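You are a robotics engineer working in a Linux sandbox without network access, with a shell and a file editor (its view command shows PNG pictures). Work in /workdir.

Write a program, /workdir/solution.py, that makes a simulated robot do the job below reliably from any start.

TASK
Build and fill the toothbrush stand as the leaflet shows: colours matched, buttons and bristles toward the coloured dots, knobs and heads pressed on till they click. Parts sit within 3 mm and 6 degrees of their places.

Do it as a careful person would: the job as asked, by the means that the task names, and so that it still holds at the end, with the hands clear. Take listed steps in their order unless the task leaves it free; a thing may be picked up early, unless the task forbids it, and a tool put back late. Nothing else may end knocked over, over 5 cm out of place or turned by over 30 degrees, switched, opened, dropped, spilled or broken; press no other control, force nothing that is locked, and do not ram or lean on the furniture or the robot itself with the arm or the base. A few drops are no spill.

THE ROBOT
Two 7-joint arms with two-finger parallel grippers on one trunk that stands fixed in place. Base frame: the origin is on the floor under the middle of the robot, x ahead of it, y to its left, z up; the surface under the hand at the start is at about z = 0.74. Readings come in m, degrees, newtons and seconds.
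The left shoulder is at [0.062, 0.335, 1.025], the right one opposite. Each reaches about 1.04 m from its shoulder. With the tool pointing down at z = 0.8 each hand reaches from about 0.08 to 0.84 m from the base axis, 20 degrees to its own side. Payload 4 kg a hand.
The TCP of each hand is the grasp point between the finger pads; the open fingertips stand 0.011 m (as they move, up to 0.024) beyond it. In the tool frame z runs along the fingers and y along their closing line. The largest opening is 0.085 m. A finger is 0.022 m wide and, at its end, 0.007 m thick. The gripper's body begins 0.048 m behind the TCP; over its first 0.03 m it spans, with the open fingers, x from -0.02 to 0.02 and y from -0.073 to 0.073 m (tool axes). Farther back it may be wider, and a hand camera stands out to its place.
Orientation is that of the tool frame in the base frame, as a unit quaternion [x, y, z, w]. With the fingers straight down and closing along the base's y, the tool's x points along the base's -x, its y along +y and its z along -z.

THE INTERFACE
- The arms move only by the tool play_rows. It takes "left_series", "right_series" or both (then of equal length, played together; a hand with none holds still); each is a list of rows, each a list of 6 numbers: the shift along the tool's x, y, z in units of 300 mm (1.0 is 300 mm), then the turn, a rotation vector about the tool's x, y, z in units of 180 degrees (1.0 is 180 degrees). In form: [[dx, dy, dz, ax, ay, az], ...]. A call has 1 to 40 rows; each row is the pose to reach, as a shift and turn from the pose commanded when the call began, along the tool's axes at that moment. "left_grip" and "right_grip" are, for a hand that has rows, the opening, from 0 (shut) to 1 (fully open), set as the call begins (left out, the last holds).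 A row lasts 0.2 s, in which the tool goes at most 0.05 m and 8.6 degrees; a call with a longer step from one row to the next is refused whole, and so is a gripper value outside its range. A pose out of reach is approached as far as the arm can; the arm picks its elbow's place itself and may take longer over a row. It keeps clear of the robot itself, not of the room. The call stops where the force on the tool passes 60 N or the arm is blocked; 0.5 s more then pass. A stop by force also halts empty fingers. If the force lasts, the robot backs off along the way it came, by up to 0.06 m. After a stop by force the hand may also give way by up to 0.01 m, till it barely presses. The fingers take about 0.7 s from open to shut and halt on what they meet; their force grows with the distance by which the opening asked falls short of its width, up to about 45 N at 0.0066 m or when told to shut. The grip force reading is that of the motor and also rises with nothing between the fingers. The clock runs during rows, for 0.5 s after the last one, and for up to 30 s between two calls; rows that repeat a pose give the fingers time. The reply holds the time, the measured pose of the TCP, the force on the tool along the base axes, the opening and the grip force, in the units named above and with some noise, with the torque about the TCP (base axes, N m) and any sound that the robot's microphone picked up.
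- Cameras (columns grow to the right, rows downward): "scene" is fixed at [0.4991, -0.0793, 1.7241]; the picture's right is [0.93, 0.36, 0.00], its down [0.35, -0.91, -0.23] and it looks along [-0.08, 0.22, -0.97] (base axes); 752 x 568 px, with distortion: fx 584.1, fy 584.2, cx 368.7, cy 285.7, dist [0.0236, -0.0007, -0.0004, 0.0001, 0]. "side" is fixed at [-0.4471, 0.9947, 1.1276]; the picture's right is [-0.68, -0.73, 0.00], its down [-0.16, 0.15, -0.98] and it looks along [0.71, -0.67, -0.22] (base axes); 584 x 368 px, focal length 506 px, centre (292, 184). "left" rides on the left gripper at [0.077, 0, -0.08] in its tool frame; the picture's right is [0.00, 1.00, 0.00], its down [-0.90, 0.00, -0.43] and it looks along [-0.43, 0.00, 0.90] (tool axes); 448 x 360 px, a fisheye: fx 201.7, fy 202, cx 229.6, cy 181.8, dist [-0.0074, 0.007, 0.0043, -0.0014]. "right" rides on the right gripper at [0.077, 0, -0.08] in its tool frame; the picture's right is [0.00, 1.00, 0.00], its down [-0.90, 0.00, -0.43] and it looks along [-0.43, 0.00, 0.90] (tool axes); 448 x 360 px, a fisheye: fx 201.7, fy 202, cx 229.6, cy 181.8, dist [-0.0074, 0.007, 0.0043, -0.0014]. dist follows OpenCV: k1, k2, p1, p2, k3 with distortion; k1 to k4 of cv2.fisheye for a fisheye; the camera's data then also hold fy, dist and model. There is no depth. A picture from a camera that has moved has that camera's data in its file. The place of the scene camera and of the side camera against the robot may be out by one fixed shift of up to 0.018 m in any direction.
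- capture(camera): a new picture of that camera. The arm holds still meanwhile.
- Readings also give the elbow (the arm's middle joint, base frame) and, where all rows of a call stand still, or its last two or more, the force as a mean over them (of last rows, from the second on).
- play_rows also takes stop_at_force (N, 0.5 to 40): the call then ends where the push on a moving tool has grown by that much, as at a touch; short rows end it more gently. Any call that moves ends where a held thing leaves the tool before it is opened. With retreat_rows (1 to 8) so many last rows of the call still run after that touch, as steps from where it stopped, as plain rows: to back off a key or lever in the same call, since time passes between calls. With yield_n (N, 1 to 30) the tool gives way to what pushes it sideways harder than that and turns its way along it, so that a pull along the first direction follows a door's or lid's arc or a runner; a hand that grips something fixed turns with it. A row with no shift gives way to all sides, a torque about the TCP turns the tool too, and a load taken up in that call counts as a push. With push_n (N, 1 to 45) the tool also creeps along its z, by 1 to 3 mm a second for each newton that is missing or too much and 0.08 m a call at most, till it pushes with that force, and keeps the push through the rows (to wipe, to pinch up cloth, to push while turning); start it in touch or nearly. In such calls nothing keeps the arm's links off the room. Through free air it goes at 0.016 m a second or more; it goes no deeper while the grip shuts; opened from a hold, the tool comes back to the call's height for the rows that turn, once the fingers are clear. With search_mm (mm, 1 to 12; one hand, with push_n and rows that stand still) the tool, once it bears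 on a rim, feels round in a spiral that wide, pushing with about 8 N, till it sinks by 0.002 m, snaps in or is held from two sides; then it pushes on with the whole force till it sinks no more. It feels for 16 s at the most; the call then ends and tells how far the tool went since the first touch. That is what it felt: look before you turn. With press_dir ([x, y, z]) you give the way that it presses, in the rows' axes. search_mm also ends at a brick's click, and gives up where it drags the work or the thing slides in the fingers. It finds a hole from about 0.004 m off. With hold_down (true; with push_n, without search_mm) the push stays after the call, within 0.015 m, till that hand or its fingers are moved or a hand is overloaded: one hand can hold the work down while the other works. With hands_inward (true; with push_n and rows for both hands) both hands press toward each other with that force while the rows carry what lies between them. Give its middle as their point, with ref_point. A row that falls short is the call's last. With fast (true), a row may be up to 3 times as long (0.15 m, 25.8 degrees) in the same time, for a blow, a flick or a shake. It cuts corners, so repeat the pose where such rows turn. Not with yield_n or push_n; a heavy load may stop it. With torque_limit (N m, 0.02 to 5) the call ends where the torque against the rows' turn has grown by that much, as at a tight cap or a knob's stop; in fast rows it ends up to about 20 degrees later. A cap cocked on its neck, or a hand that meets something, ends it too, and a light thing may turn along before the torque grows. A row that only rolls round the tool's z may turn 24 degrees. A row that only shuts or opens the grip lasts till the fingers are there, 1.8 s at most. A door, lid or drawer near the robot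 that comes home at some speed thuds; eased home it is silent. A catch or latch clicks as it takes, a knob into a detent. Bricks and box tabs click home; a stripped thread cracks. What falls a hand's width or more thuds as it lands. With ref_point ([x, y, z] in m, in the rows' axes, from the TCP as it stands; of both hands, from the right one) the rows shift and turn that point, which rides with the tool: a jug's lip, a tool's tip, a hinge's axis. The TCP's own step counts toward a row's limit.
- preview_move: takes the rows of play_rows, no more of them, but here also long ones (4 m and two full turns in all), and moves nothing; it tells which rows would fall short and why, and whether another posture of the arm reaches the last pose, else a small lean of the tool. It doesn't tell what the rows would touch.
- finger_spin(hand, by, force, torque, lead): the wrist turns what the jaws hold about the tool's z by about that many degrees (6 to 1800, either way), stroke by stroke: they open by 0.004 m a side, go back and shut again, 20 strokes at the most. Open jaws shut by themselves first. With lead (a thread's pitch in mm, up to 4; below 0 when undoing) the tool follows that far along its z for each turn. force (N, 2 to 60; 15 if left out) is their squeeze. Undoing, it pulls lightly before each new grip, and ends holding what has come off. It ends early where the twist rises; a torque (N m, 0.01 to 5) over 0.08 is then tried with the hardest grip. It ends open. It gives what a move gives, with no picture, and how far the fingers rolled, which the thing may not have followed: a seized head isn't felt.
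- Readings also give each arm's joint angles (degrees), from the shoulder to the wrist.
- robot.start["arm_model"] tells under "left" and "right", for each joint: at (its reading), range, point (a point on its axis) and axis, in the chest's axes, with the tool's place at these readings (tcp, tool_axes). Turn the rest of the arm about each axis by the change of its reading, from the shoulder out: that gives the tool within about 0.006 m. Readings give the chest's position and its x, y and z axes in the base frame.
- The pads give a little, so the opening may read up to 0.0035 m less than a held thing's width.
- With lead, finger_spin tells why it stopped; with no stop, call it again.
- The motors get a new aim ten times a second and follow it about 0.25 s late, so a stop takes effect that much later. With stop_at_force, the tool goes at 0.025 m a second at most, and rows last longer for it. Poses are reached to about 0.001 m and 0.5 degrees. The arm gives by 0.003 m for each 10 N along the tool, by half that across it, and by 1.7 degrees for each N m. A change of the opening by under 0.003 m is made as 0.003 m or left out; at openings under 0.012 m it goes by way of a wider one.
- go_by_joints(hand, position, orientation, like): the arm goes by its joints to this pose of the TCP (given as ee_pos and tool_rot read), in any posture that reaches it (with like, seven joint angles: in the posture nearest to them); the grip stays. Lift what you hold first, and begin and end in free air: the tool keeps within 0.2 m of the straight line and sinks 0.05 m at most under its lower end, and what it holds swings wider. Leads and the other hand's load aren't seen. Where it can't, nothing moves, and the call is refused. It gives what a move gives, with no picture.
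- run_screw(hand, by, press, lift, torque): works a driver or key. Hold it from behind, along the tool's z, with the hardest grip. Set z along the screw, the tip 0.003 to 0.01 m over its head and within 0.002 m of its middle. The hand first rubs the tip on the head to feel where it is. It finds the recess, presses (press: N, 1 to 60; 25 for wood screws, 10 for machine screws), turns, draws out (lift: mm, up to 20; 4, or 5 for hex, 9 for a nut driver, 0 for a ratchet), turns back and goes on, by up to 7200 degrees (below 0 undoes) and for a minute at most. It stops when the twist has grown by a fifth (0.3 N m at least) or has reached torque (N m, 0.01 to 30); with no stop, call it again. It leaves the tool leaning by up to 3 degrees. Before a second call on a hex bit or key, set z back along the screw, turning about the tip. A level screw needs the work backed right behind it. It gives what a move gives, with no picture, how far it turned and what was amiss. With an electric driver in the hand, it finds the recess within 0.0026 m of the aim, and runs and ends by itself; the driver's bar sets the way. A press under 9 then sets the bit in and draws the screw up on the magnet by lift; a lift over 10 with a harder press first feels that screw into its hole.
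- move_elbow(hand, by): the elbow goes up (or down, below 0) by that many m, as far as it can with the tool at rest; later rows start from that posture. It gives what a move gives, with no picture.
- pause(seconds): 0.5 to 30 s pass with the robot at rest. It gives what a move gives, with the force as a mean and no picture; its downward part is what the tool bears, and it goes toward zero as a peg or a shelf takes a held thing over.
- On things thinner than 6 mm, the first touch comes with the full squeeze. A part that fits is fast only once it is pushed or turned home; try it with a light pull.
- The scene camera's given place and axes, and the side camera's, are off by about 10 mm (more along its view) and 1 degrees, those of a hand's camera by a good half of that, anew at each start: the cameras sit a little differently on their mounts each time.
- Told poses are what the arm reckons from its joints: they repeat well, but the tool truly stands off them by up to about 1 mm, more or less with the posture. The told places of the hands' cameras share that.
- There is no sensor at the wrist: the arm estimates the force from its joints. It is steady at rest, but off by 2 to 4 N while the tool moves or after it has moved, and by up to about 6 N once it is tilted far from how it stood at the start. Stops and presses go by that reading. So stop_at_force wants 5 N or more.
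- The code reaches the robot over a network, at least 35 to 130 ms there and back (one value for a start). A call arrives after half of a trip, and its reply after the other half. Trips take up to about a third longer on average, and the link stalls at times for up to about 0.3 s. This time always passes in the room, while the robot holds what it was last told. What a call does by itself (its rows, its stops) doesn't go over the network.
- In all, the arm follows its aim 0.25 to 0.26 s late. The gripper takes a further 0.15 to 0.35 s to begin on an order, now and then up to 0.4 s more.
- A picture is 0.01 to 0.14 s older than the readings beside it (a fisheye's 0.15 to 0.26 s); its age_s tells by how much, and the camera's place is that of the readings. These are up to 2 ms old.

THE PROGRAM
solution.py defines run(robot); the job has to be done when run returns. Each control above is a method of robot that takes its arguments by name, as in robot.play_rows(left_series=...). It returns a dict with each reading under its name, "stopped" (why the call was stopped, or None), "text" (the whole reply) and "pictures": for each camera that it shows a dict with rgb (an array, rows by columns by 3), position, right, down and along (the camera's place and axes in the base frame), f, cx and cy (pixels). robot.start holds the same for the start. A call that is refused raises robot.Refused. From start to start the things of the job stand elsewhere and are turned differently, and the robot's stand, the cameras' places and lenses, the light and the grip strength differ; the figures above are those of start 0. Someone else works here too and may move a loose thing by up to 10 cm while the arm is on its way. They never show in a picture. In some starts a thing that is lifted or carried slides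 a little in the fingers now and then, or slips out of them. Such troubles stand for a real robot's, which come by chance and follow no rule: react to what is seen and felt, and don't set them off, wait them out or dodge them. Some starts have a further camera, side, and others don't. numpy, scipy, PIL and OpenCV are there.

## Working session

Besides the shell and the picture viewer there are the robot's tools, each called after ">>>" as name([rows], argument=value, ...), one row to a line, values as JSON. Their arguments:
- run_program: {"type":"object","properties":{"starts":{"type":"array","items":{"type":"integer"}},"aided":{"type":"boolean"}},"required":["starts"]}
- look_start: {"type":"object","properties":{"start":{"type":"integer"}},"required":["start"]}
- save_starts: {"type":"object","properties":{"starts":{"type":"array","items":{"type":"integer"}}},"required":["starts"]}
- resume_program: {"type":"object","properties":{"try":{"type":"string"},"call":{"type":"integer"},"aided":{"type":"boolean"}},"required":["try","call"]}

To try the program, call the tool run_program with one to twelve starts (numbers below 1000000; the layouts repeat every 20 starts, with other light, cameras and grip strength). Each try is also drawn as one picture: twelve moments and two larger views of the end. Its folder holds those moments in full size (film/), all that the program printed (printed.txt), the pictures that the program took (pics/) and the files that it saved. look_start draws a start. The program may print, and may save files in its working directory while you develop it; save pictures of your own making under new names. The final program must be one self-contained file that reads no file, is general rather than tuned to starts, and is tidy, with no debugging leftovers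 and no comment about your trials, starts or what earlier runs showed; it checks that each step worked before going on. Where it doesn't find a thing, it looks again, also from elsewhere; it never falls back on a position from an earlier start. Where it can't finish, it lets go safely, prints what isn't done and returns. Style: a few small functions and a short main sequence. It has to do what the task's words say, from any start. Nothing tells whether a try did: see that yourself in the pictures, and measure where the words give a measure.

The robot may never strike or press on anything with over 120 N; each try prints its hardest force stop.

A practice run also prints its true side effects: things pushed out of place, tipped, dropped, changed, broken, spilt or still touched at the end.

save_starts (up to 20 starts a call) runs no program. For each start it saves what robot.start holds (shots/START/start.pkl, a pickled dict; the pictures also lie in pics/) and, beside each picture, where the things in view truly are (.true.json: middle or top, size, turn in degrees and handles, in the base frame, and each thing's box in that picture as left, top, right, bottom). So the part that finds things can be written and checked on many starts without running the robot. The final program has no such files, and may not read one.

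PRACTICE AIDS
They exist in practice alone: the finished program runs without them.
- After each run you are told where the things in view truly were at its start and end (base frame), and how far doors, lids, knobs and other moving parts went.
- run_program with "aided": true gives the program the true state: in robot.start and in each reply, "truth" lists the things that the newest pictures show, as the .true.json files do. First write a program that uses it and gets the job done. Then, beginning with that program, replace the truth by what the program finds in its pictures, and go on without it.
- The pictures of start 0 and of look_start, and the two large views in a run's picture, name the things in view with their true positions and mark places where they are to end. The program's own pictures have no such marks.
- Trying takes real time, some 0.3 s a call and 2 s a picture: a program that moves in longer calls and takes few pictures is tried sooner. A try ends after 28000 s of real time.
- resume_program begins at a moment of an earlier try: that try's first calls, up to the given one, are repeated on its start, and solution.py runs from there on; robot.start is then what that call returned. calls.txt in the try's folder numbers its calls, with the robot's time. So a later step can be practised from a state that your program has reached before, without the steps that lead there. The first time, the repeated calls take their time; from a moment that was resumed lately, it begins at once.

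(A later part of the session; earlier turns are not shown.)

```bash
cd /workdir && ls && cat mech.py && cat solution.py && cat geo.py kin.py devlib.py truth.py mont.py
```

```text
__pycache__
devlib.py
geo.py
kin.py
mech.py
mont.py
mount0l.npy
mount0r.npy
pics
runs
shots
solution.py
start0
t1.py
t1l.py
t2.py
t3.py
truth.py
v
import numpy as np,pickle
from scipy.spatial.transform import Rotation as Rot
from devlib import ori
from kin import Kin
np.set_printoptions(suppress=True,precision=4,linewidth=200)
SH=[]
class Arm:
    def __init__(s,robot,h):
        s.r=robot;s.h=h;s.sg=1 if h=='left' else -1;s.last=robot.start;s.kin=Kin(pickle.load(open('/workdir/shots/0/start.pkl','rb')),h);s.yaw=0;s.tilt=0;s.sync()
    def meas(s): return np.array(s.last[s.h+'_ee_pos']),Rot.from_quat(s.last[s.h+'_tool_rot']).as_matrix()
    def sync(s): s.p,s.M=s.meas(); s.n=0
    def log(s,tag):
        p,M=s.meas(); l=s.last;h=s.h
        extra=[x for x in l['text'].split('\n') if not x.startswith(('left_','right_','chest','clock')) and 'joints allow' not in x]
        print(f"{l['clock']:.0f} {h[0]} {tag} p={p} e={((p-s.p)*1e3).round(1)} F={l[h+'_wrist_force']} w={l[h+'_width']} g={l[h+'_grasp_force']} q3,4,7={np.array(l[h+'_joint angles'])[[2,3,6]]}",extra or '')
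    def home(s,p,yaw):
        M=ori(yaw); q=s.kin.ik(np.array(p),M,[0,30,0,90,0,60,180-abs(yaw)])
        s.last=s.r.go_by_joints(hand=s.h,position=list(p),orientation=list(Rot.from_matrix(M).as_quat()),like=list(q))
        s.p=np.array(p,float);s.M=M;s.yaw=yaw;s.tilt=0;s.n=3;s.log('home')
    def go(s,p,yaw=None,tilt=None,step=.04,hold=0,grip=None,free=True,tag='go',**kw):
        yaw=s.yaw if yaw is None else yaw; tilt=s.tilt if tilt is None else tilt; p=np.array(p,float)
        n=int(max(1,np.ceil(np.linalg.norm(p-s.p)/step),np.ceil(np.hypot(yaw-s.yaw,tilt-s.tilt)/7.5)))
        rows=[]
        for f in np.arange(1,n+1)/n:
            M=ori(s.yaw+f*(yaw-s.yaw),s.tilt+f*(tilt-s.tilt))
            rows.append([*(s.M.T@(p-s.p)*f/.3),*(Rot.from_matrix(s.M.T@M).as_rotvec()/np.pi)])
        rows+=rows[-1:]*hold
        if grip is not None: kw[s.h+'_grip']=min(1,grip/.085)
        s.last=s.r.play_rows(**{s.h+'_series':rows},**kw)
        s.p=p;s.M=M;s.yaw=yaw;s.tilt=tilt;s.log(tag)
        if s.last['stopped'] or 'push_n' in kw or 'yield_n' in kw: s.sync()
        elif free:
            s.n+=1;g=max(.15,1/s.n); pm,Mm=s.meas(); s.p=s.p+g*(pm-s.p); s.M=Rot.from_rotvec(g*Rot.from_matrix(Mm@s.M.T).as_rotvec()).as_matrix()@s.M
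    def grip(s,w): s.go(s.p,grip=w,free=False,tag='grip%.3f'%w)
    def up(s,z,**k): s.go([*s.p[:2],z],**k)
    def cap(s,tag=''):
        s.last=s.r.pause(seconds=.5)
        r=s.r.capture(camera=s.h); SH.append((s.h,dict(s.last),dict(r['pictures'][s.h]),tag)); print('cap',len(SH)-1,tag)
def save(): pickle.dump(SH,open('shots.pkl','wb'))
import sys; sys.path.insert(0,'/workdir')
from mech import *
def run(robot):
    L=Arm(robot,'left');R=Arm(robot,'right'); L.yaw=60;R.yaw=-90
    a=R
    for c,y,yaw,ty,tilt,zg,off in (('purple',-.1977,-28,.073,0,.784,0),('red',-.0537,4,.125,0,.784,.001),('green',-.1497,20,.175,0,.805,0),('blue',-.1017,-15,.229,12,.784,.002)):
        t=np.array([.4535,ty-.0012+off]); d=zg-.749
        def sh(yw): return -ori(yw,tilt)[:2,2]*.018
        xy=np.array([.505,y])
        a.go([*xy,.95],yaw,tilt,grip=.03); a.up(.87); a.cap('over head'); a.go([*(xy+sh(yaw)),zg]); a.cap('at head'); a.grip(0); a.up(.85); a.cap('held head'); a.up(1.0)
        a.go([.43,-.02,1.03],0); a.go([*(t+sh(0)),.945+d],0); a.cap('head high'); a.go([*(t+sh(0)),.916+d]); a.cap('head over shaft')
        a.go([*(t+sh(0)),.88+d],stop_at_force=6,step=.004,free=False,tag='INSERT')
        a.cap('head touch')
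        if a.meas()[0][2]>.904+d:
            a.go(a.p,hold=3,push_n=10,search_mm=4,press_dir=list(a.M.T@[0,0,-1]),tag='SEARCH'); a.cap('searched')
        for f in (20,30,40):
            a.go(a.p-[0,0,.025],stop_at_force=f,step=.004,free=False,tag='PUSH%d'%f)
        a.cap('head in'); a.grip(.03); a.up(1.02 if tilt else 1.0); a.cap('head done'); a.go([.43,-.02,1.03])
    save()
import numpy as np, cv2, pickle
from scipy.spatial.transform import Rotation as Rot
from scipy.optimize import least_squares
from scipy.ndimage import map_coordinates
class View:
    def __init__(s,pic,mount=np.zeros(6)):
        s.pic=pic; s.rgb=pic['rgb']
        A=np.array([pic['right'],pic['down'],pic['along']],float).T
        u,_,vt=np.linalg.svd(A); s.R0=u@vt; s.t0=np.array(pic['position'],float)
        s.f=np.array([pic['f'],pic.get('fy',pic['f'])]); s.c=np.array([pic['cx'],pic['cy']],float); s.k=np.array(pic.get('dist',np.zeros(5)),float)
        s.fish=pic.get('model')=='fisheye'
        s.set(mount)
    def set(s,m):
        s.R=s.R0@Rot.from_rotvec(m[3:6]).as_matrix(); s.t=s.t0+s.R0@m[:3]
    def proj(s,P):
        q=(np.asarray(P,float)-s.t)@s.R
        if s.fish:
            r=np.hypot(q[...,0],q[...,1])+1e-12; th=np.arctan2(r,q[...,2]); t2=th*th;k=s.k
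            return q[...,:2]*(th*(1+t2*(k[0]+t2*(k[1]+t2*(k[2]+t2*k[3]))))/r)[...,None]*s.f+s.c
        x=q[...,:2]/q[...,2:]; r2=(x*x).sum(-1)[...,None]
        return x*(1+s.k[0]*r2+s.k[1]*r2*r2)*s.f+s.c
    def ray(s,uv):
        x=(np.asarray(uv,float)-s.c)/s.f; rd=np.hypot(x[...,0],x[...,1])+1e-12; th=rd.copy();k=s.k
        for _ in range(8):
            t2=th*th; th=rd/(1+t2*(k[0]+t2*(k[1]+t2*(k[2]+t2*k[3]))))
        return np.concatenate([x*(np.sin(th)/rd)[...,None],np.cos(th)[...,None]],-1)@s.R.T
    def onz(s,uv,z):
        d=s.ray(uv); return s.t+d*((z-s.t[2])/d[...,2])[...,None]
    def plane(s,o,a,b,na,nb):
        P=np.asarray(o)+np.arange(na)[None,:,None]*np.asarray(a)+np.arange(nb)[:,None,None]*np.asarray(b)
        uv=s.proj(P).astype(np.float32)
        return cv2.remap(s.rgb,uv[...,0],uv[...,1],cv2.INTER_CUBIC)
def load(run): return pickle.load(open(f'runs/{run}/shots.pkl','rb'))
def elev(v,xy,z0,z1,w=.03,res=.0002,grid=.01):
    d=np.r_[np.array(xy)-v.t[:2],0]; d/=np.linalg.norm(d); a=np.array([d[1],-d[0],0])
    im=v.plane(np.r_[xy,z1]-a*w,a*res,[0,0,-res],int(2*w/res),int((z1-z0)/res))[...,::-1].copy()
    for z in np.arange(np.ceil(z0/grid)*grid,z1,grid):
        y=int((z1-z)/res); cv2.line(im,(0,y),(12,y),(0,255,255),1); cv2.putText(im,'%d'%round(z*1e3),(12,y+4),0,.4,(0,255,255),1)
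    for x in np.arange(-.03,.031,.01):
        X=int((x+w)/res); cv2.line(im,(X,0),(X,10),(0,255,255),1); cv2.line(im,(X,im.shape[0]-10),(X,im.shape[0]),(0,255,255),1)
    return im
import numpy as np,pickle
from scipy.spatial.transform import Rotation as Rot
from scipy.optimize import least_squares
from devlib import ori
class Kin:
    def __init__(s,start,h):
        m=start['arm_model'][h]; s.m={k:np.array(v,float) for k,v in m.items()}; s.o=np.array(start['chest position'])
    def fk(s,q):
        R=np.eye(3); t=np.zeros(3); m=s.m; pts=[];ax=[]
        for a,p,d in zip(m['axis'],m['point'],np.radians(q-m['at'])):
            pts.append(R@p+t+s.o); ax.append(R@a)
            Q=Rot.from_rotvec(a*d).as_matrix(); t=t+R@(p-Q@p); R=R@Q
        return R@m['tcp']+t+s.o,R@m['tool_axes'].T,np.array(pts),np.array(ax)
    def ik(s,p,M,q,fix=2):
        q=np.array(q,float)
        for i in range(60):
            p0,M0,pts,ax=s.fk(q); e=np.r_[p-p0,.3*Rot.from_matrix(M@M0.T).as_rotvec()]
            if np.abs(e).max()<1e-4: return q
            J=np.hstack([np.cross(ax,p0-pts),.3*ax]).T; J[:,fix]=0
            d=J.T@np.linalg.solve(J@J.T+1e-4*np.eye(6),e); q+=np.degrees(d)*min(1,.3/np.abs(d).max())
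        return None
if __name__=='__main__':
    from truth import things
    np.set_printoptions(suppress=True,precision=3,linewidth=200)
    for s in range(20):
        T=things(s); r=[t for t in T if t['name']=='red toothbrush handle'][0]['centre']
        off=np.array(r[:2])-[.5,.355]; print(s,'base',off+[.418,.149],' '.join('%s(%.2f,%.2f)'%(t['name'].split()[0][:3] if 'knob' not in t['name'] else 'kn',t['centre'][0]-off[0],t['centre'][1]-off[1]) for t in T if 'handle' not in t['name'] and 'square' not in t['name']))
    st=pickle.load(open('shots/0/start.pkl','rb'))
    for h,sg in (('left',1),('right',-1)):
        k=Kin(st,h)
        for y in (.335,.1,-.1,-.2):
          for z in (.8,1.):
            for yaw in (90,30):
              q=k.ik(np.array([.45,y*sg,z]),ori(yaw*sg),[0,30,0,90,0,60,180-yaw])
              print(h,y*sg,z,yaw*sg,q, k.fk(q)[2][3] if q is not None else '')
import numpy as np, pickle, os, time
from scipy.spatial.transform import Rotation as Rot
DOWN=np.diag([-1.,1,-1])
def ori(yaw=0,pitch=0,roll=0):
    return Rot.from_euler('z',yaw,degrees=True).as_matrix()@Rot.from_euler('y',-pitch,degrees=True).as_matrix()@Rot.from_euler('x',roll,degrees=True).as_matrix()@DOWN
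class R:
    def __init__(s,robot): s.r=robot; s.last=robot.start; s.shots=[]
    def pose(s,h): return np.array(s.last[h+'_ee_pos']),Rot.from_quat(s.last[h+'_tool_rot']).as_matrix()
    def go(s,h,p,M,step=.04,hold=0,grip=None,**kw):
        p0,M0=s.pose(h); d=M0.T@(np.array(p)-p0); w=Rot.from_matrix(M0.T@M).as_rotvec(degrees=True)
        n=int(max(1,np.ceil(np.linalg.norm(d)/step),np.ceil(np.linalg.norm(w)/8)))
        rows=[list(d*(i+1)/n/.3)+list(w*(i+1)/n/180) for i in range(n)]
        rows+=rows[-1:]*hold
        if grip is not None: kw[h+'_grip']=grip
        s.last=s.r.play_rows(**{h+'_series':rows},**kw)
        p1,M1=s.pose(h)
        print('go',h,np.round(p,4),'err mm',np.round((p1-p)*1e3,1),np.round(Rot.from_matrix(M1@M.T).as_rotvec(degrees=True),2),s.last['stopped'],s.last['clock'],s.last[h+'_joint angles'],s.last[h+'_wrist_force'],s.last[h+'_width'],s.last[h+'_grasp_force'])
    def pause(s,h,t=.5):
        p0,M0=s.pose(h)
        s.last=s.r.pause(seconds=t)
        p1,M1=s.pose(h)
        print('   pause moved',np.round((p1-p0)*1e3,1),np.round(Rot.from_matrix(M1@M0.T).as_rotvec(degrees=True),2),s.last[h+'_wrist_force'])
    def cap(s,c):
        r=s.r.capture(camera=c); s.shots.append((c,dict(s.last),dict(r['pictures'][c])))
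        print('cap',len(s.shots)-1)
    def save(s): pickle.dump(s.shots,open('shots.pkl','wb'))
import json,glob,pickle,numpy as np
def things(s):
    out=[]
    for f in glob.glob(f'shots/{s}/pics/*.true.json'):
        for t in json.load(open(f))['things']:
            if not any(o['name']==t['name'] and o['centre']==t['centre'] for o in out): out.append(t)
    return sorted(out,key=lambda t:t['name'])
if __name__=='__main__':
    import collections
    D=collections.defaultdict(list)
    for s in range(20):
        d=pickle.load(open(f'shots/{s}/start.pkl','rb'))
        print(s,d['left_ee_pos'],d['left_tool_rot'],d['right_ee_pos'],d['right_tool_rot'],d['chest position'],d['chest axes'][0],list(d['pictures']),d['pictures']['scene']['position'],d['pictures']['scene']['f'],d['pictures']['left']['f'],d['pictures']['right']['f'])
        for t in things(s): D[t['name']].append((s,t))
    for n,l in D.items():
        c=np.array([t['centre'] for s,t in l])
        print(n,len(l),c.min(0),c.max(0),set(tuple(t['size']) for s,t in l),set(tuple(t['foot_top_z']) for s,t in l))
        print('   yaw',[int(t['yaw']) for s,t in l])
import cv2,numpy as np,sys,pickle
def mont(ims,out,cols=2,s=2,labels=None):
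    o=[]
    for i,im in enumerate(ims):
        im=cv2.resize(im,None,fx=s,fy=s,interpolation=cv2.INTER_CUBIC)
        if labels: cv2.putText(im,str(labels[i]),(5,22),0,.7,(0,255,255),2)
        o.append(im)
    h=max(i.shape[0] for i in o); w=max(i.shape[1] for i in o)
    o=[cv2.copyMakeBorder(i,0,h-i.shape[0],0,w-i.shape[1],0) for i in o]
    while len(o)%cols: o.append(o[0]*0)
    cv2.imwrite(out,np.vstack([np.hstack(o[i:i+cols]) for i in range(0,len(o),cols)]))
if __name__=='__main__':
    S=pickle.load(open(sys.argv[1],'rb')); ids=[int(a) for a in sys.argv[3:]]
    mont([S[i][2]['rgb'][...,::-1] for i in ids],sys.argv[2],labels=ids)
```

View /workdir/start0/pics/000_scene.png

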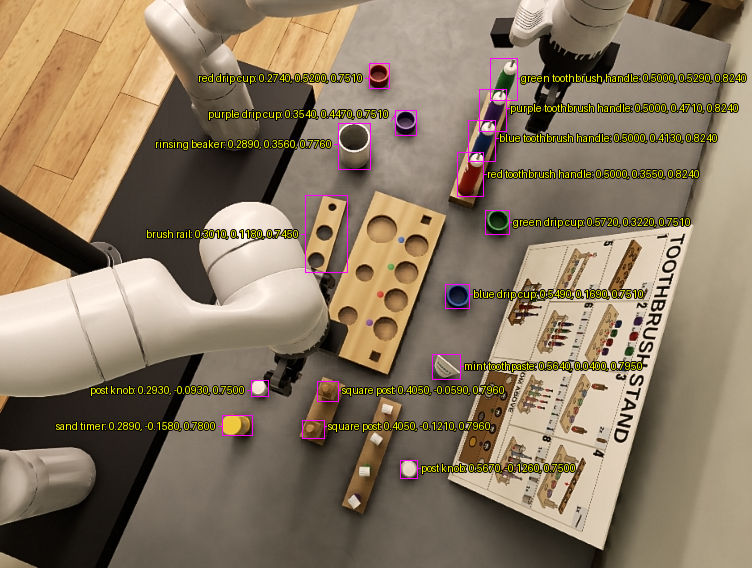

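```bash
cd /workdir && grep -v '^cap' runs/010_start0/printed.txt | cut -c1-260 | head -50; grep '^cap' runs/010_start0/printed.txt | tr '\n' ';'; python3 mont.py runs/010_start0/shots.pkl v/a.png 0 2 4 5
```

```text
446 r go p=[ 0.5051 -0.1987  0.9505] e=[ 0.1 -1.   0.5] F=[-0.4, -0.9, -0.1] w=0.03 g=0.0 q3,4,7=[-19.7  90.4 126.6] 
447 r go p=[ 0.5049 -0.1984  0.8709] e=[-0.2  0.3  0.9] F=[0.8, -2.3, -0.5] w=0.03 g=0.0 q3,4,7=[-18.6  97.7 124.3] 
450 r go p=[ 0.5048 -0.1971  0.7838] e=[-0.2  0.6 -0.2] F=[2.2, -0.5, -0.6] w=0.03 g=0.1 q3,4,7=[-14.5 101.7 122. ] 
452 r grip0.000 p=[ 0.5047 -0.1971  0.7839] e=[-0.2  0.4 -0. ] F=[2.0, -0.5, -0.6] w=0.0136 g=45.0 q3,4,7=[-14.5 101.8 121.9] 
454 r go p=[ 0.5046 -0.1969  0.8494] e=[-0.3  0.6 -0.6] F=[2.2, 1.1, -0.5] w=0.0136 g=44.5 q3,4,7=[-17.5  98.8 123.6] 
456 r go p=[ 0.5048 -0.1968  0.9998] e=[-0.   0.5 -0.2] F=[2.0, -0.1, -2.4] w=0.0136 g=45.2 q3,4,7=[-21.3  84.9 127. ] 
458 r go p=[ 0.4297 -0.02    1.0294] e=[-0.3  0.  -0.6] F=[-1.3, -1.3, 0.2] w=0.0136 g=44.8 q3,4,7=[-29.1  77.1 129.2] 
460 r go p=[0.4538 0.0715 0.9817] e=[ 0.3 -0.3  1.7] F=[0.0, -1.6, -1.1] w=0.0136 g=45.5 q3,4,7=[-27.3  64.5 122.9] 
462 r go p=[0.4542 0.0725 0.9511] e=[0.7 0.7 0.1] F=[1.4, 0.2, -1.5] w=0.0136 g=44.5 q3,4,7=[-27.1  67.8 122.1] 
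465 r INSERT p=[0.4543 0.0731 0.9397] e=[ 0.8  1.3 24.7] F=[0.7, 0.5, -0.6] w=0.0136 g=45.0 q3,4,7=[-27.   68.9 121.8] ["stopped in row 6 (right hand): the force on the tool changed by as much as was asked; the commanded pose now lies on the row's line, as far
477 r SEARCH p=[0.457  0.0751 0.9343] e=[ 2.7  2.  -5.4] F=[1.0, -0.6, -0.7] w=0.0136 g=44.7 q3,4,7=[-27.   68.5 121.8] ['the right tool went since the first touch: [0.0024, 0.0023, -0.0052]', 'stopped in row 4 (right hand): it sank and bears again, or is held
480 r PUSH20 p=[0.4581 0.0758 0.9325] e=[ 1.1  0.7 23.2] F=[1.4, -0.2, 0.3] w=0.0136 g=44.5 q3,4,7=[-27.2  68.8 121.5] ["stopped in row 6 (right hand): the force on the tool changed by as much as was asked; the commanded pose now lies on the row's line, as far
482 r PUSH30 p=[0.459  0.0771 0.9275] e=[ 0.9  1.3 20. ] F=[-1.0, -1.0, -1.0] w=0.0136 g=44.9 q3,4,7=[-27.2  69.1 121.5] ['heard: snap', "stopped in row 7 (right hand): the force on the tool changed by as much as was asked; the commanded pose now lies on the r
484 r PUSH40 p=[0.4615 0.079  0.9267] e=[ 2.5  1.9 24.2] F=[-2.7, -4.9, 32.5] w=0.0136 g=45.1 q3,4,7=[-26.9  68.3 120.8] 
487 r grip0.030 p=[0.462  0.0787 0.9269] e=[ 3.   1.6 24.4] F=[-0.1, 0.6, -3.2] w=0.0304 g=0.0 q3,4,7=[-27.   67.9 120.9] 
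489 r go p=[0.4594 0.0775 0.9997] e=[ 0.4  0.4 -0.3] F=[1.5, 0.6, -1.6] w=0.0304 g=0.0 q3,4,7=[-28.4  59.7 122.9] 
491 r go p=[ 0.4292 -0.0204  1.0305] e=[-0.8 -0.4  0.5] F=[1.4, -0.4, 0.4] w=0.0304 g=0.0 q3,4,7=[-31.4  77.4 128.3] 
492 r go p=[ 0.5054 -0.0536  0.9494] e=[ 0.4  0.1 -0.6] F=[0.2, 0.1, -0.4] w=0.0304 g=0.0 q3,4,7=[-30.1  77.5 138.2] 
494 r go p=[ 0.5053 -0.0542  0.8704] e=[ 0.2 -0.5  0.4] F=[-0.1, 0.5, 0.2] w=0.0304 g=0.1 q3,4,7=[-28.4  84.5 135.4] 
496 r go p=[ 0.5062 -0.0516  0.7983] e=[ 1.2  2.1 14.3] F=[-2.4, 0.5, 23.1] w=0.0308 g=2.9 q3,4,7=[-23.7  87.5 132.5] 
498 r grip0.000 p=[ 0.5072 -0.0532  0.7969] e=[ 2.   0.1 10. ] F=[-2.4, -4.5, 21.1] w=0.0116 g=44.6 q3,4,7=[-24.2  88.1 133.4] 
499 r go p=[ 0.5055 -0.0545  0.8471] e=[ 0.3 -1.2 -2.9] F=[2.3, -0.2, -1.7] w=0.0116 g=44.6 q3,4,7=[-26.8  85.8 135.3] 
503 r go p=[ 0.5057 -0.0542  0.9963] e=[ 0.4 -0.7 -3.7] F=[-0.1, -0.1, -2.0] w=0.0116 g=45.0 q3,4,7=[-31.   72.  139.5] 
504 r go p=[ 0.4298 -0.0212  1.0278] e=[-0.2 -1.2 -2.2] F=[1.1, 0.2, -1.2] w=0.0116 g=44.6 q3,4,7=[-32.1  77.3 127.8] 
505 r go p=[0.4544 0.1257 0.9856] e=[0.9 0.9 5.6] F=[1.5, -3.0, 10.4] w=0.0116 g=45.1 q3,4,7=[-29.   52.5 119.6] ['heard: pop']
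507 r go p=[0.4549 0.1336 0.9825] e=[ 1.4  8.8 31.5] F=[1.3, 4.7, 43.1] w=0.0116 g=44.3 q3,4,7=[-29.   55.1 118.7] 
510 r INSERT p=[0.4565 0.137  0.9813] e=[ 3.  12.2 66.3] F=[1.8, -0.1, -0.9] w=0.0116 g=45.3 q3,4,7=[-27.2  54.6 119.6] ["stopped in row 3 (right hand): the force on the tool changed by as much as was asked; the commanded pose now lies on the row's line, as fa
530 r SEARCH p=[0.4559 0.1349 0.941 ] e=[ -0.6  -2.1 -40.3] F=[-1.6, 0.2, 6.6] w=0.0116 g=44.6 q3,4,7=[-27.1  55.1 119.1] ['the right tool went since the first touch: [0.0007, -0.0004, -0.0001]']
533 r PUSH20 p=[0.4575 0.1384 0.9409] e=[ 1.6  3.5 24.9] F=[1.5, 0.3, -1.1] w=0.0116 g=44.4 q3,4,7=[-27.2  55.7 119.1] ["stopped in row 6 (right hand): the force on the tool changed by as much as was asked; the commanded pose now lies on the row's line, as far
536 r PUSH30 p=[0.4572 0.1382 0.9171] e=[-0.3 -0.2  1.2] F=[1.6, 0.1, -1.0] w=0.0116 g=45.0 q3,4,7=[-26.8  56.6 118.3] 
538 r PUSH40 p=[0.4585 0.1418 0.9092] e=[ 1.   3.4 18.3] F=[-0.7, 0.8, 22.2] w=0.0116 g=45.0 q3,4,7=[-26.7  57.3 117.9] 
541 r grip0.030 p=[0.4581 0.142  0.9101] e=[ 0.6  3.6 19.2] F=[-0.7, -0.6, -1.5] w=0.03 g=0.1 q3,4,7=[-26.8  57.3 117.9] 
543 r go p=[0.458  0.1381 1.0001] e=[ 0.5 -0.3  0.1] F=[0.7, -0.9, -0.5] w=0.03 g=0.1 q3,4,7=[-27.6  45.6 120.6] ['heard: thud']
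546 r go p=[ 0.4291 -0.02    1.0305] e=[-0.9  0.   0.5] F=[1.0, -0.2, -2.0] w=0.03 g=0.1 q3,4,7=[-32.2  77.1 128.3] 
547 r go p=[ 0.5051 -0.1497  0.9501] e=[0.1 0.  0.1] F=[0.3, -0.7, -0.9] w=0.03 g=0.0 q3,4,7=[-35.   86.6 161.1] 
549 r go p=[ 0.5049 -0.1505  0.8711] e=[-0.1 -0.8  1.1] F=[0.5, 0.3, 0.0] w=0.03 g=0.1 q3,4,7=[-31.2  93.7 158.1] 
551 r go p=[ 0.505  -0.1507  0.8057] e=[ 0.  -1.   0.7] F=[0.9, -0.8, -0.9] w=0.03 g=0.0 q3,4,7=[-28.4  97.2 155.1] 
554 r grip0.000 p=[ 0.5047 -0.1505  0.8061] e=[-0.3 -0.6  1. ] F=[1.2, 0.3, -0.8] w=0.0124 g=44.6 q3,4,7=[-28.5  97.2 155. ] 
555 r go p=[ 0.5047 -0.1511  0.8515] e=[-0.3 -1.2  1.5] F=[0.3, -2.0, -1.6] w=0.0124 g=44.8 q3,4,7=[-31.2  95.  157. ] 
558 r go p=[ 0.5051 -0.1503  1.    ] e=[ 0.1 -0.2  0. ] F=[0.0, -0.1, 0.0] w=0.0124 g=44.1 q3,4,7=[-35.5  81.2 163.4] 
560 r go p=[ 0.4297 -0.021   1.0306] e=[-0.3 -1.   0.6] F=[2.0, -1.0, -1.0] w=0.0124 g=43.9 q3,4,7=[-32.7  76.9 127.8] 
562 r go p=[0.4535 0.1738 1.0011] e=[0.  0.  0.1] F=[1.5, -1.8, -1.6] w=0.0124 g=44.3 q3,4,7=[-28.2  35.  119.8] 
564 r go p=[0.4538 0.1731 0.9719] e=[ 0.3 -0.7 -0.1] F=[0.0, 0.5, -2.8] w=0.0124 g=44.6 q3,4,7=[-28.3  40.7 118.8] 
567 r INSERT p=[0.4542 0.174  0.961 ] e=[ 0.7  0.2 25. ] F=[1.8, 0.4, -1.0] w=0.0124 g=44.3 q3,4,7=[-28.3  42.8 118.4] ["stopped in row 5 (right hand): the force on the tool changed by as much as was asked; the commanded pose now lies on the row's line, as far
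585 r SEARCH p=[0.456  0.175  0.9544] e=[ 1.8  1.  -6.6] F=[0.6, -1.5, 7.6] w=0.0124 g=44.6 q3,4,7=[-28.1  42.2 118.6] ['the right tool went since the first touch: [0.002, 0.001, -0.0062]']
588 r PUSH20 p=[0.4573 0.1753 0.9497] e=[ 1.3  0.3 20.3] F=[-0.2, 0.2, 2.2] w=0.0124 g=44.9 q3,4,7=[-28.1  42.8 118.4] ['heard: snap', "stopped in row 7 (right hand): the force on the tool changed by as much as was asked; the commanded pose now lies on the row
590 r PUSH30 p=[0.4577 0.175  0.9495] e=[ 0.4 -0.3 24.8] F=[-1.2, -0.9, 0.9] w=0.0124 g=44.1 q3,4,7=[-27.9  42.4 118.4] ["stopped in row 7 (right hand): the force on the tool changed by as much as was asked; the commanded pose now lies on the row's line, as fa
592 r PUSH40 p=[0.4576 0.1761 0.9489] e=[-0.1  1.1 24.4] F=[-2.5, -2.8, 30.8] w=0.0124 g=44.5 q3,4,7=[-28.2  44.  118.1] 
595 r grip0.030 p=[0.4586 0.1761 0.9481] e=[ 0.9  1.1 23.6] F=[1.2, 0.6, -1.6] w=0.03 g=0.2 q3,4,7=[-28.2  43.9 118.1] 
597 r go p=[0.4568 0.1739 0.9981] e=[-0.9 -1.1 -1.9] F=[2.1, -1.4, -0.3] w=0.03 g=0.0 q3,4,7=[-28.   34.7 120.4] 
cap 0 over head;cap 1 at head;cap 2 held head;cap 3 head high;cap 4 head over shaft;cap 5 head touch;cap 6 searched;cap 7 head in;cap 8 head done;cap 9 over head;cap 10 at head;cap 11 held head;cap 12 head high;cap 13 head over shaft;cap 14 head touch;cap 15 searched;cap 16 head in;cap 17 head done;cap 18 over head;cap 19 at head;cap 20 held head;cap 21 head high;cap 22 head over shaft;cap 23 head touch;cap 24 searched;cap 25 head in;cap 26 head done;cap 27 over head;cap 28 at head;cap 29 held head;cap 30 head high;cap 31 head over shaft;cap 32 head touch;cap 33 searched;cap 34 head in;cap 35 head done;
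```

View /workdir/v/a.png

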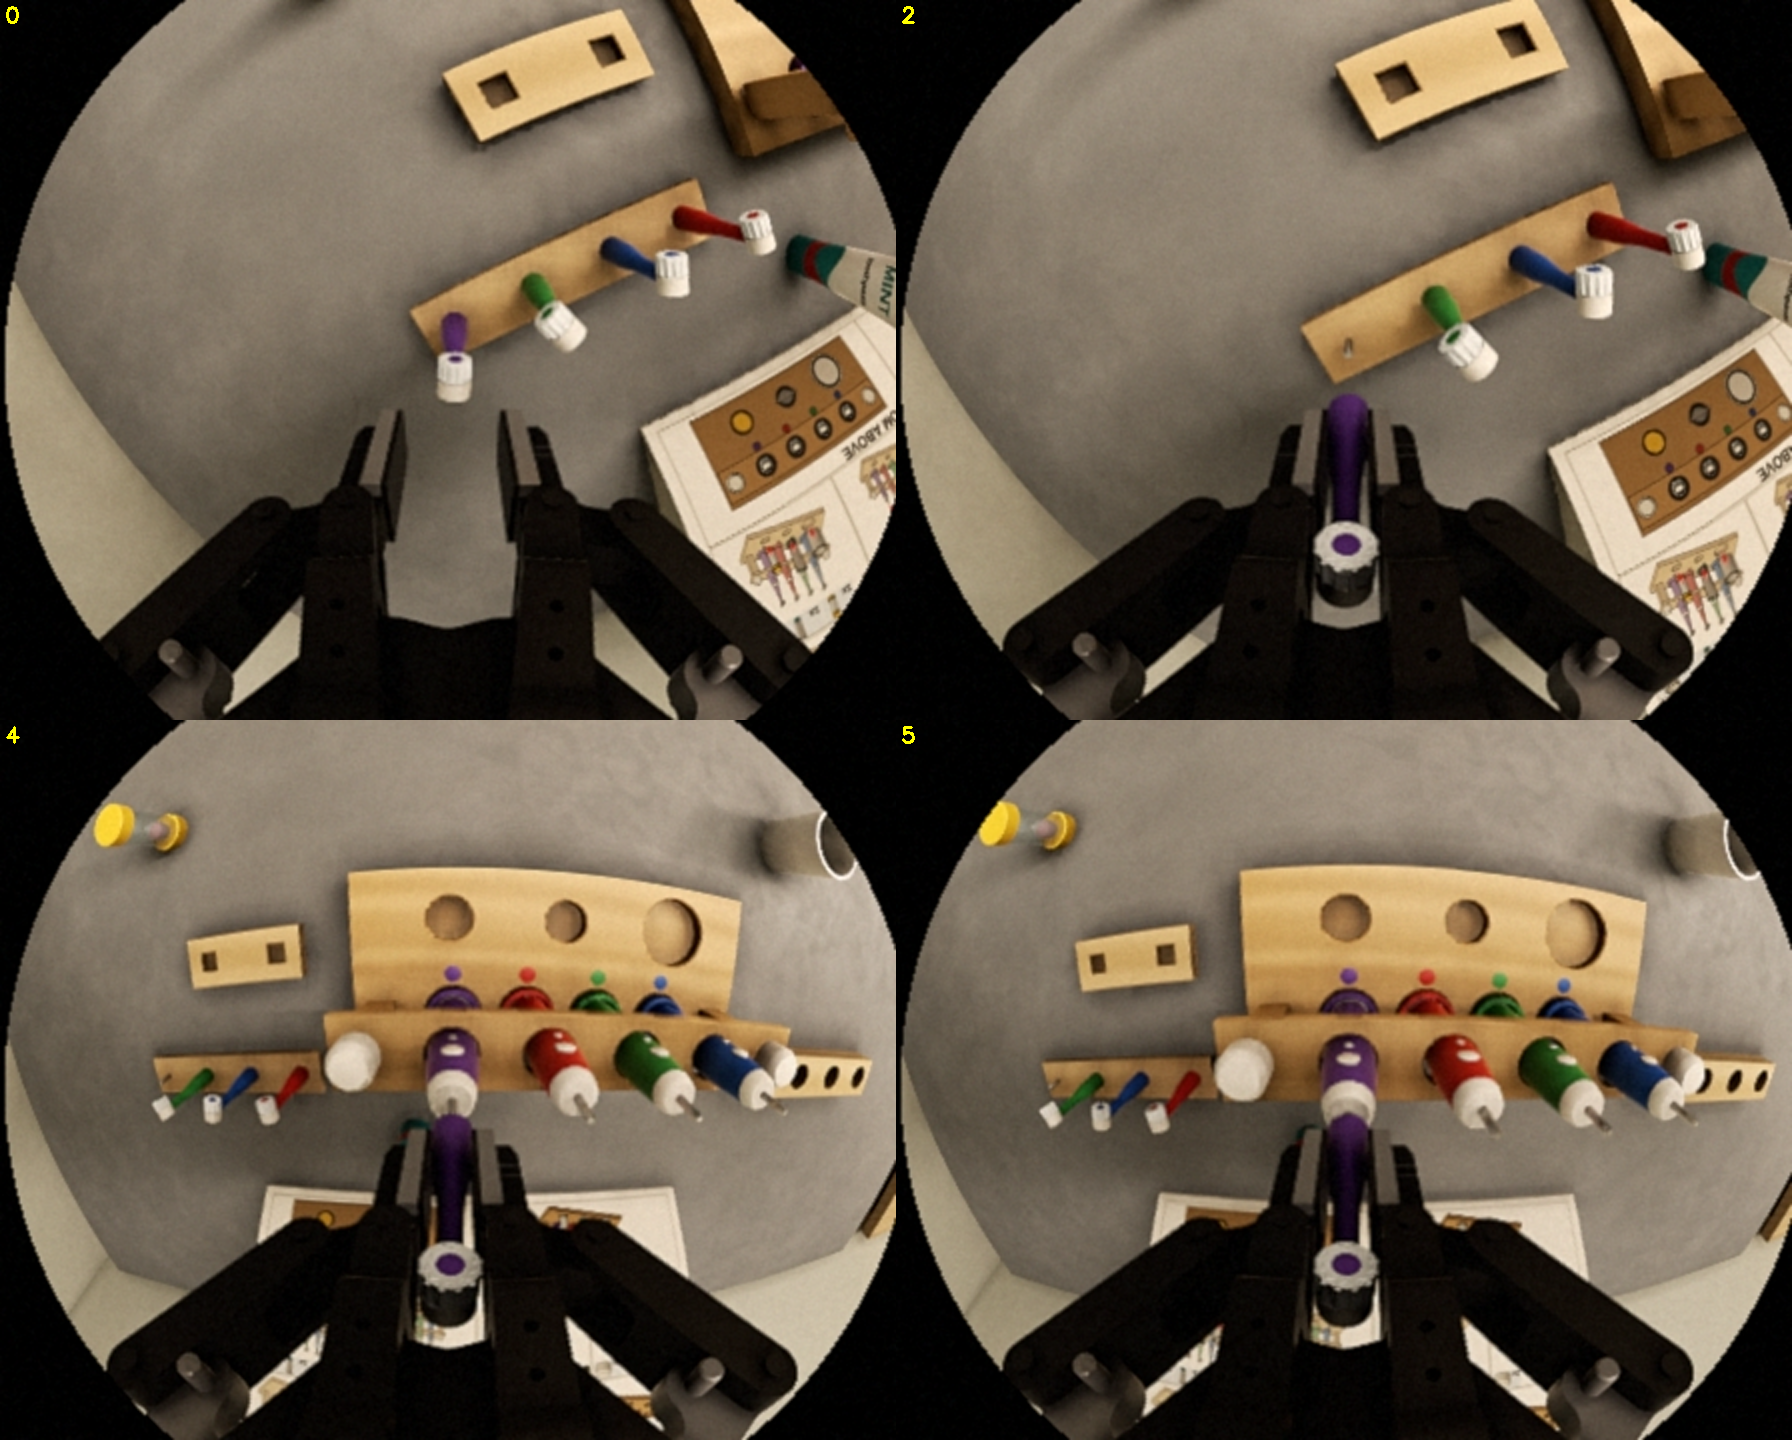

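```bash
cd /workdir && cat t1.py | head -40; python3 mont.py runs/010_start0/shots.pkl v/a.png 10 20 23 26
```

```text
from geo import *
S=[s for s in load('004_start0')[:6]]+[s for s in load('005_start0')[:10]]
V=[View(s[2]) for s in S]
def dots(v,guess):
    out=[]
    lab=cv2.cvtColor(v.rgb,cv2.COLOR_RGB2Lab).astype(float)
    for g in v.proj(guess):
        x,y=g.round().astype(int); r=int(201*.02/np.linalg.norm(guess[1]-v.t))
        if x-r<0 or y-r<0 or x+r>=448: out.append([np.nan]*2); continue
        p=lab[y-r:y+r+1,x-r:x+r+1,1:]; d=np.linalg.norm(p-np.median(p.reshape(-1,2),0),axis=2)
        rg=v.rgb[y-r:y+r+1,x-r:x+r+1].astype(float)
        m=(d>.55*d.max()); n,l,st,c=cv2.connectedComponentsWithStats(m.astype(np.uint8))
        i=l.flat[d.argmax()]; mm=cv2.dilate((l==i).astype(np.uint8),np.ones((3,3)))>0
        w=np.clip(d/d.max()*1.6-.3,0,1)*mm; yy,xx=np.mgrid[:d.shape[0],:d.shape[1]]
        out.append([x-r+(w*xx).sum()/w.sum(),y-r+(w*yy).sum()/w.sum()])
    return np.array(out)
g=V[2].onz(np.array([[127,147],[200,144],[281,144.5],[348,148]]),.76); print(g)
D=[dots(v,g) for v in V]
def res(x):
    r=[]
    for v,d in zip(V,D):
        v.set(x[:6]); r.append(np.nan_to_num(v.proj(x[6:].reshape(4,3))-d))
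    return np.array(r).ravel()
o=least_squares(res,np.r_[np.zeros(6),g.ravel()],loss='soft_l1',f_scale=.5,x_scale=.001)
print(o.x[:3]*1e3,np.degrees(o.x[3:6])); print(o.x[6:].reshape(4,3).round(4)); print(res(o.x).reshape(len(V),8).round(1))
np.save('mount0r.npy',o.x[:6])
from mont import mont
z=o.x[8::3].mean()
ims=[V[i].plane([.34,-.03,z],[0,.00025,0],[.00025,0,0],1360,720)[...,::-1] for i in (7,10)]
mont(ims,'v/a.png',cols=1,s=1)
```

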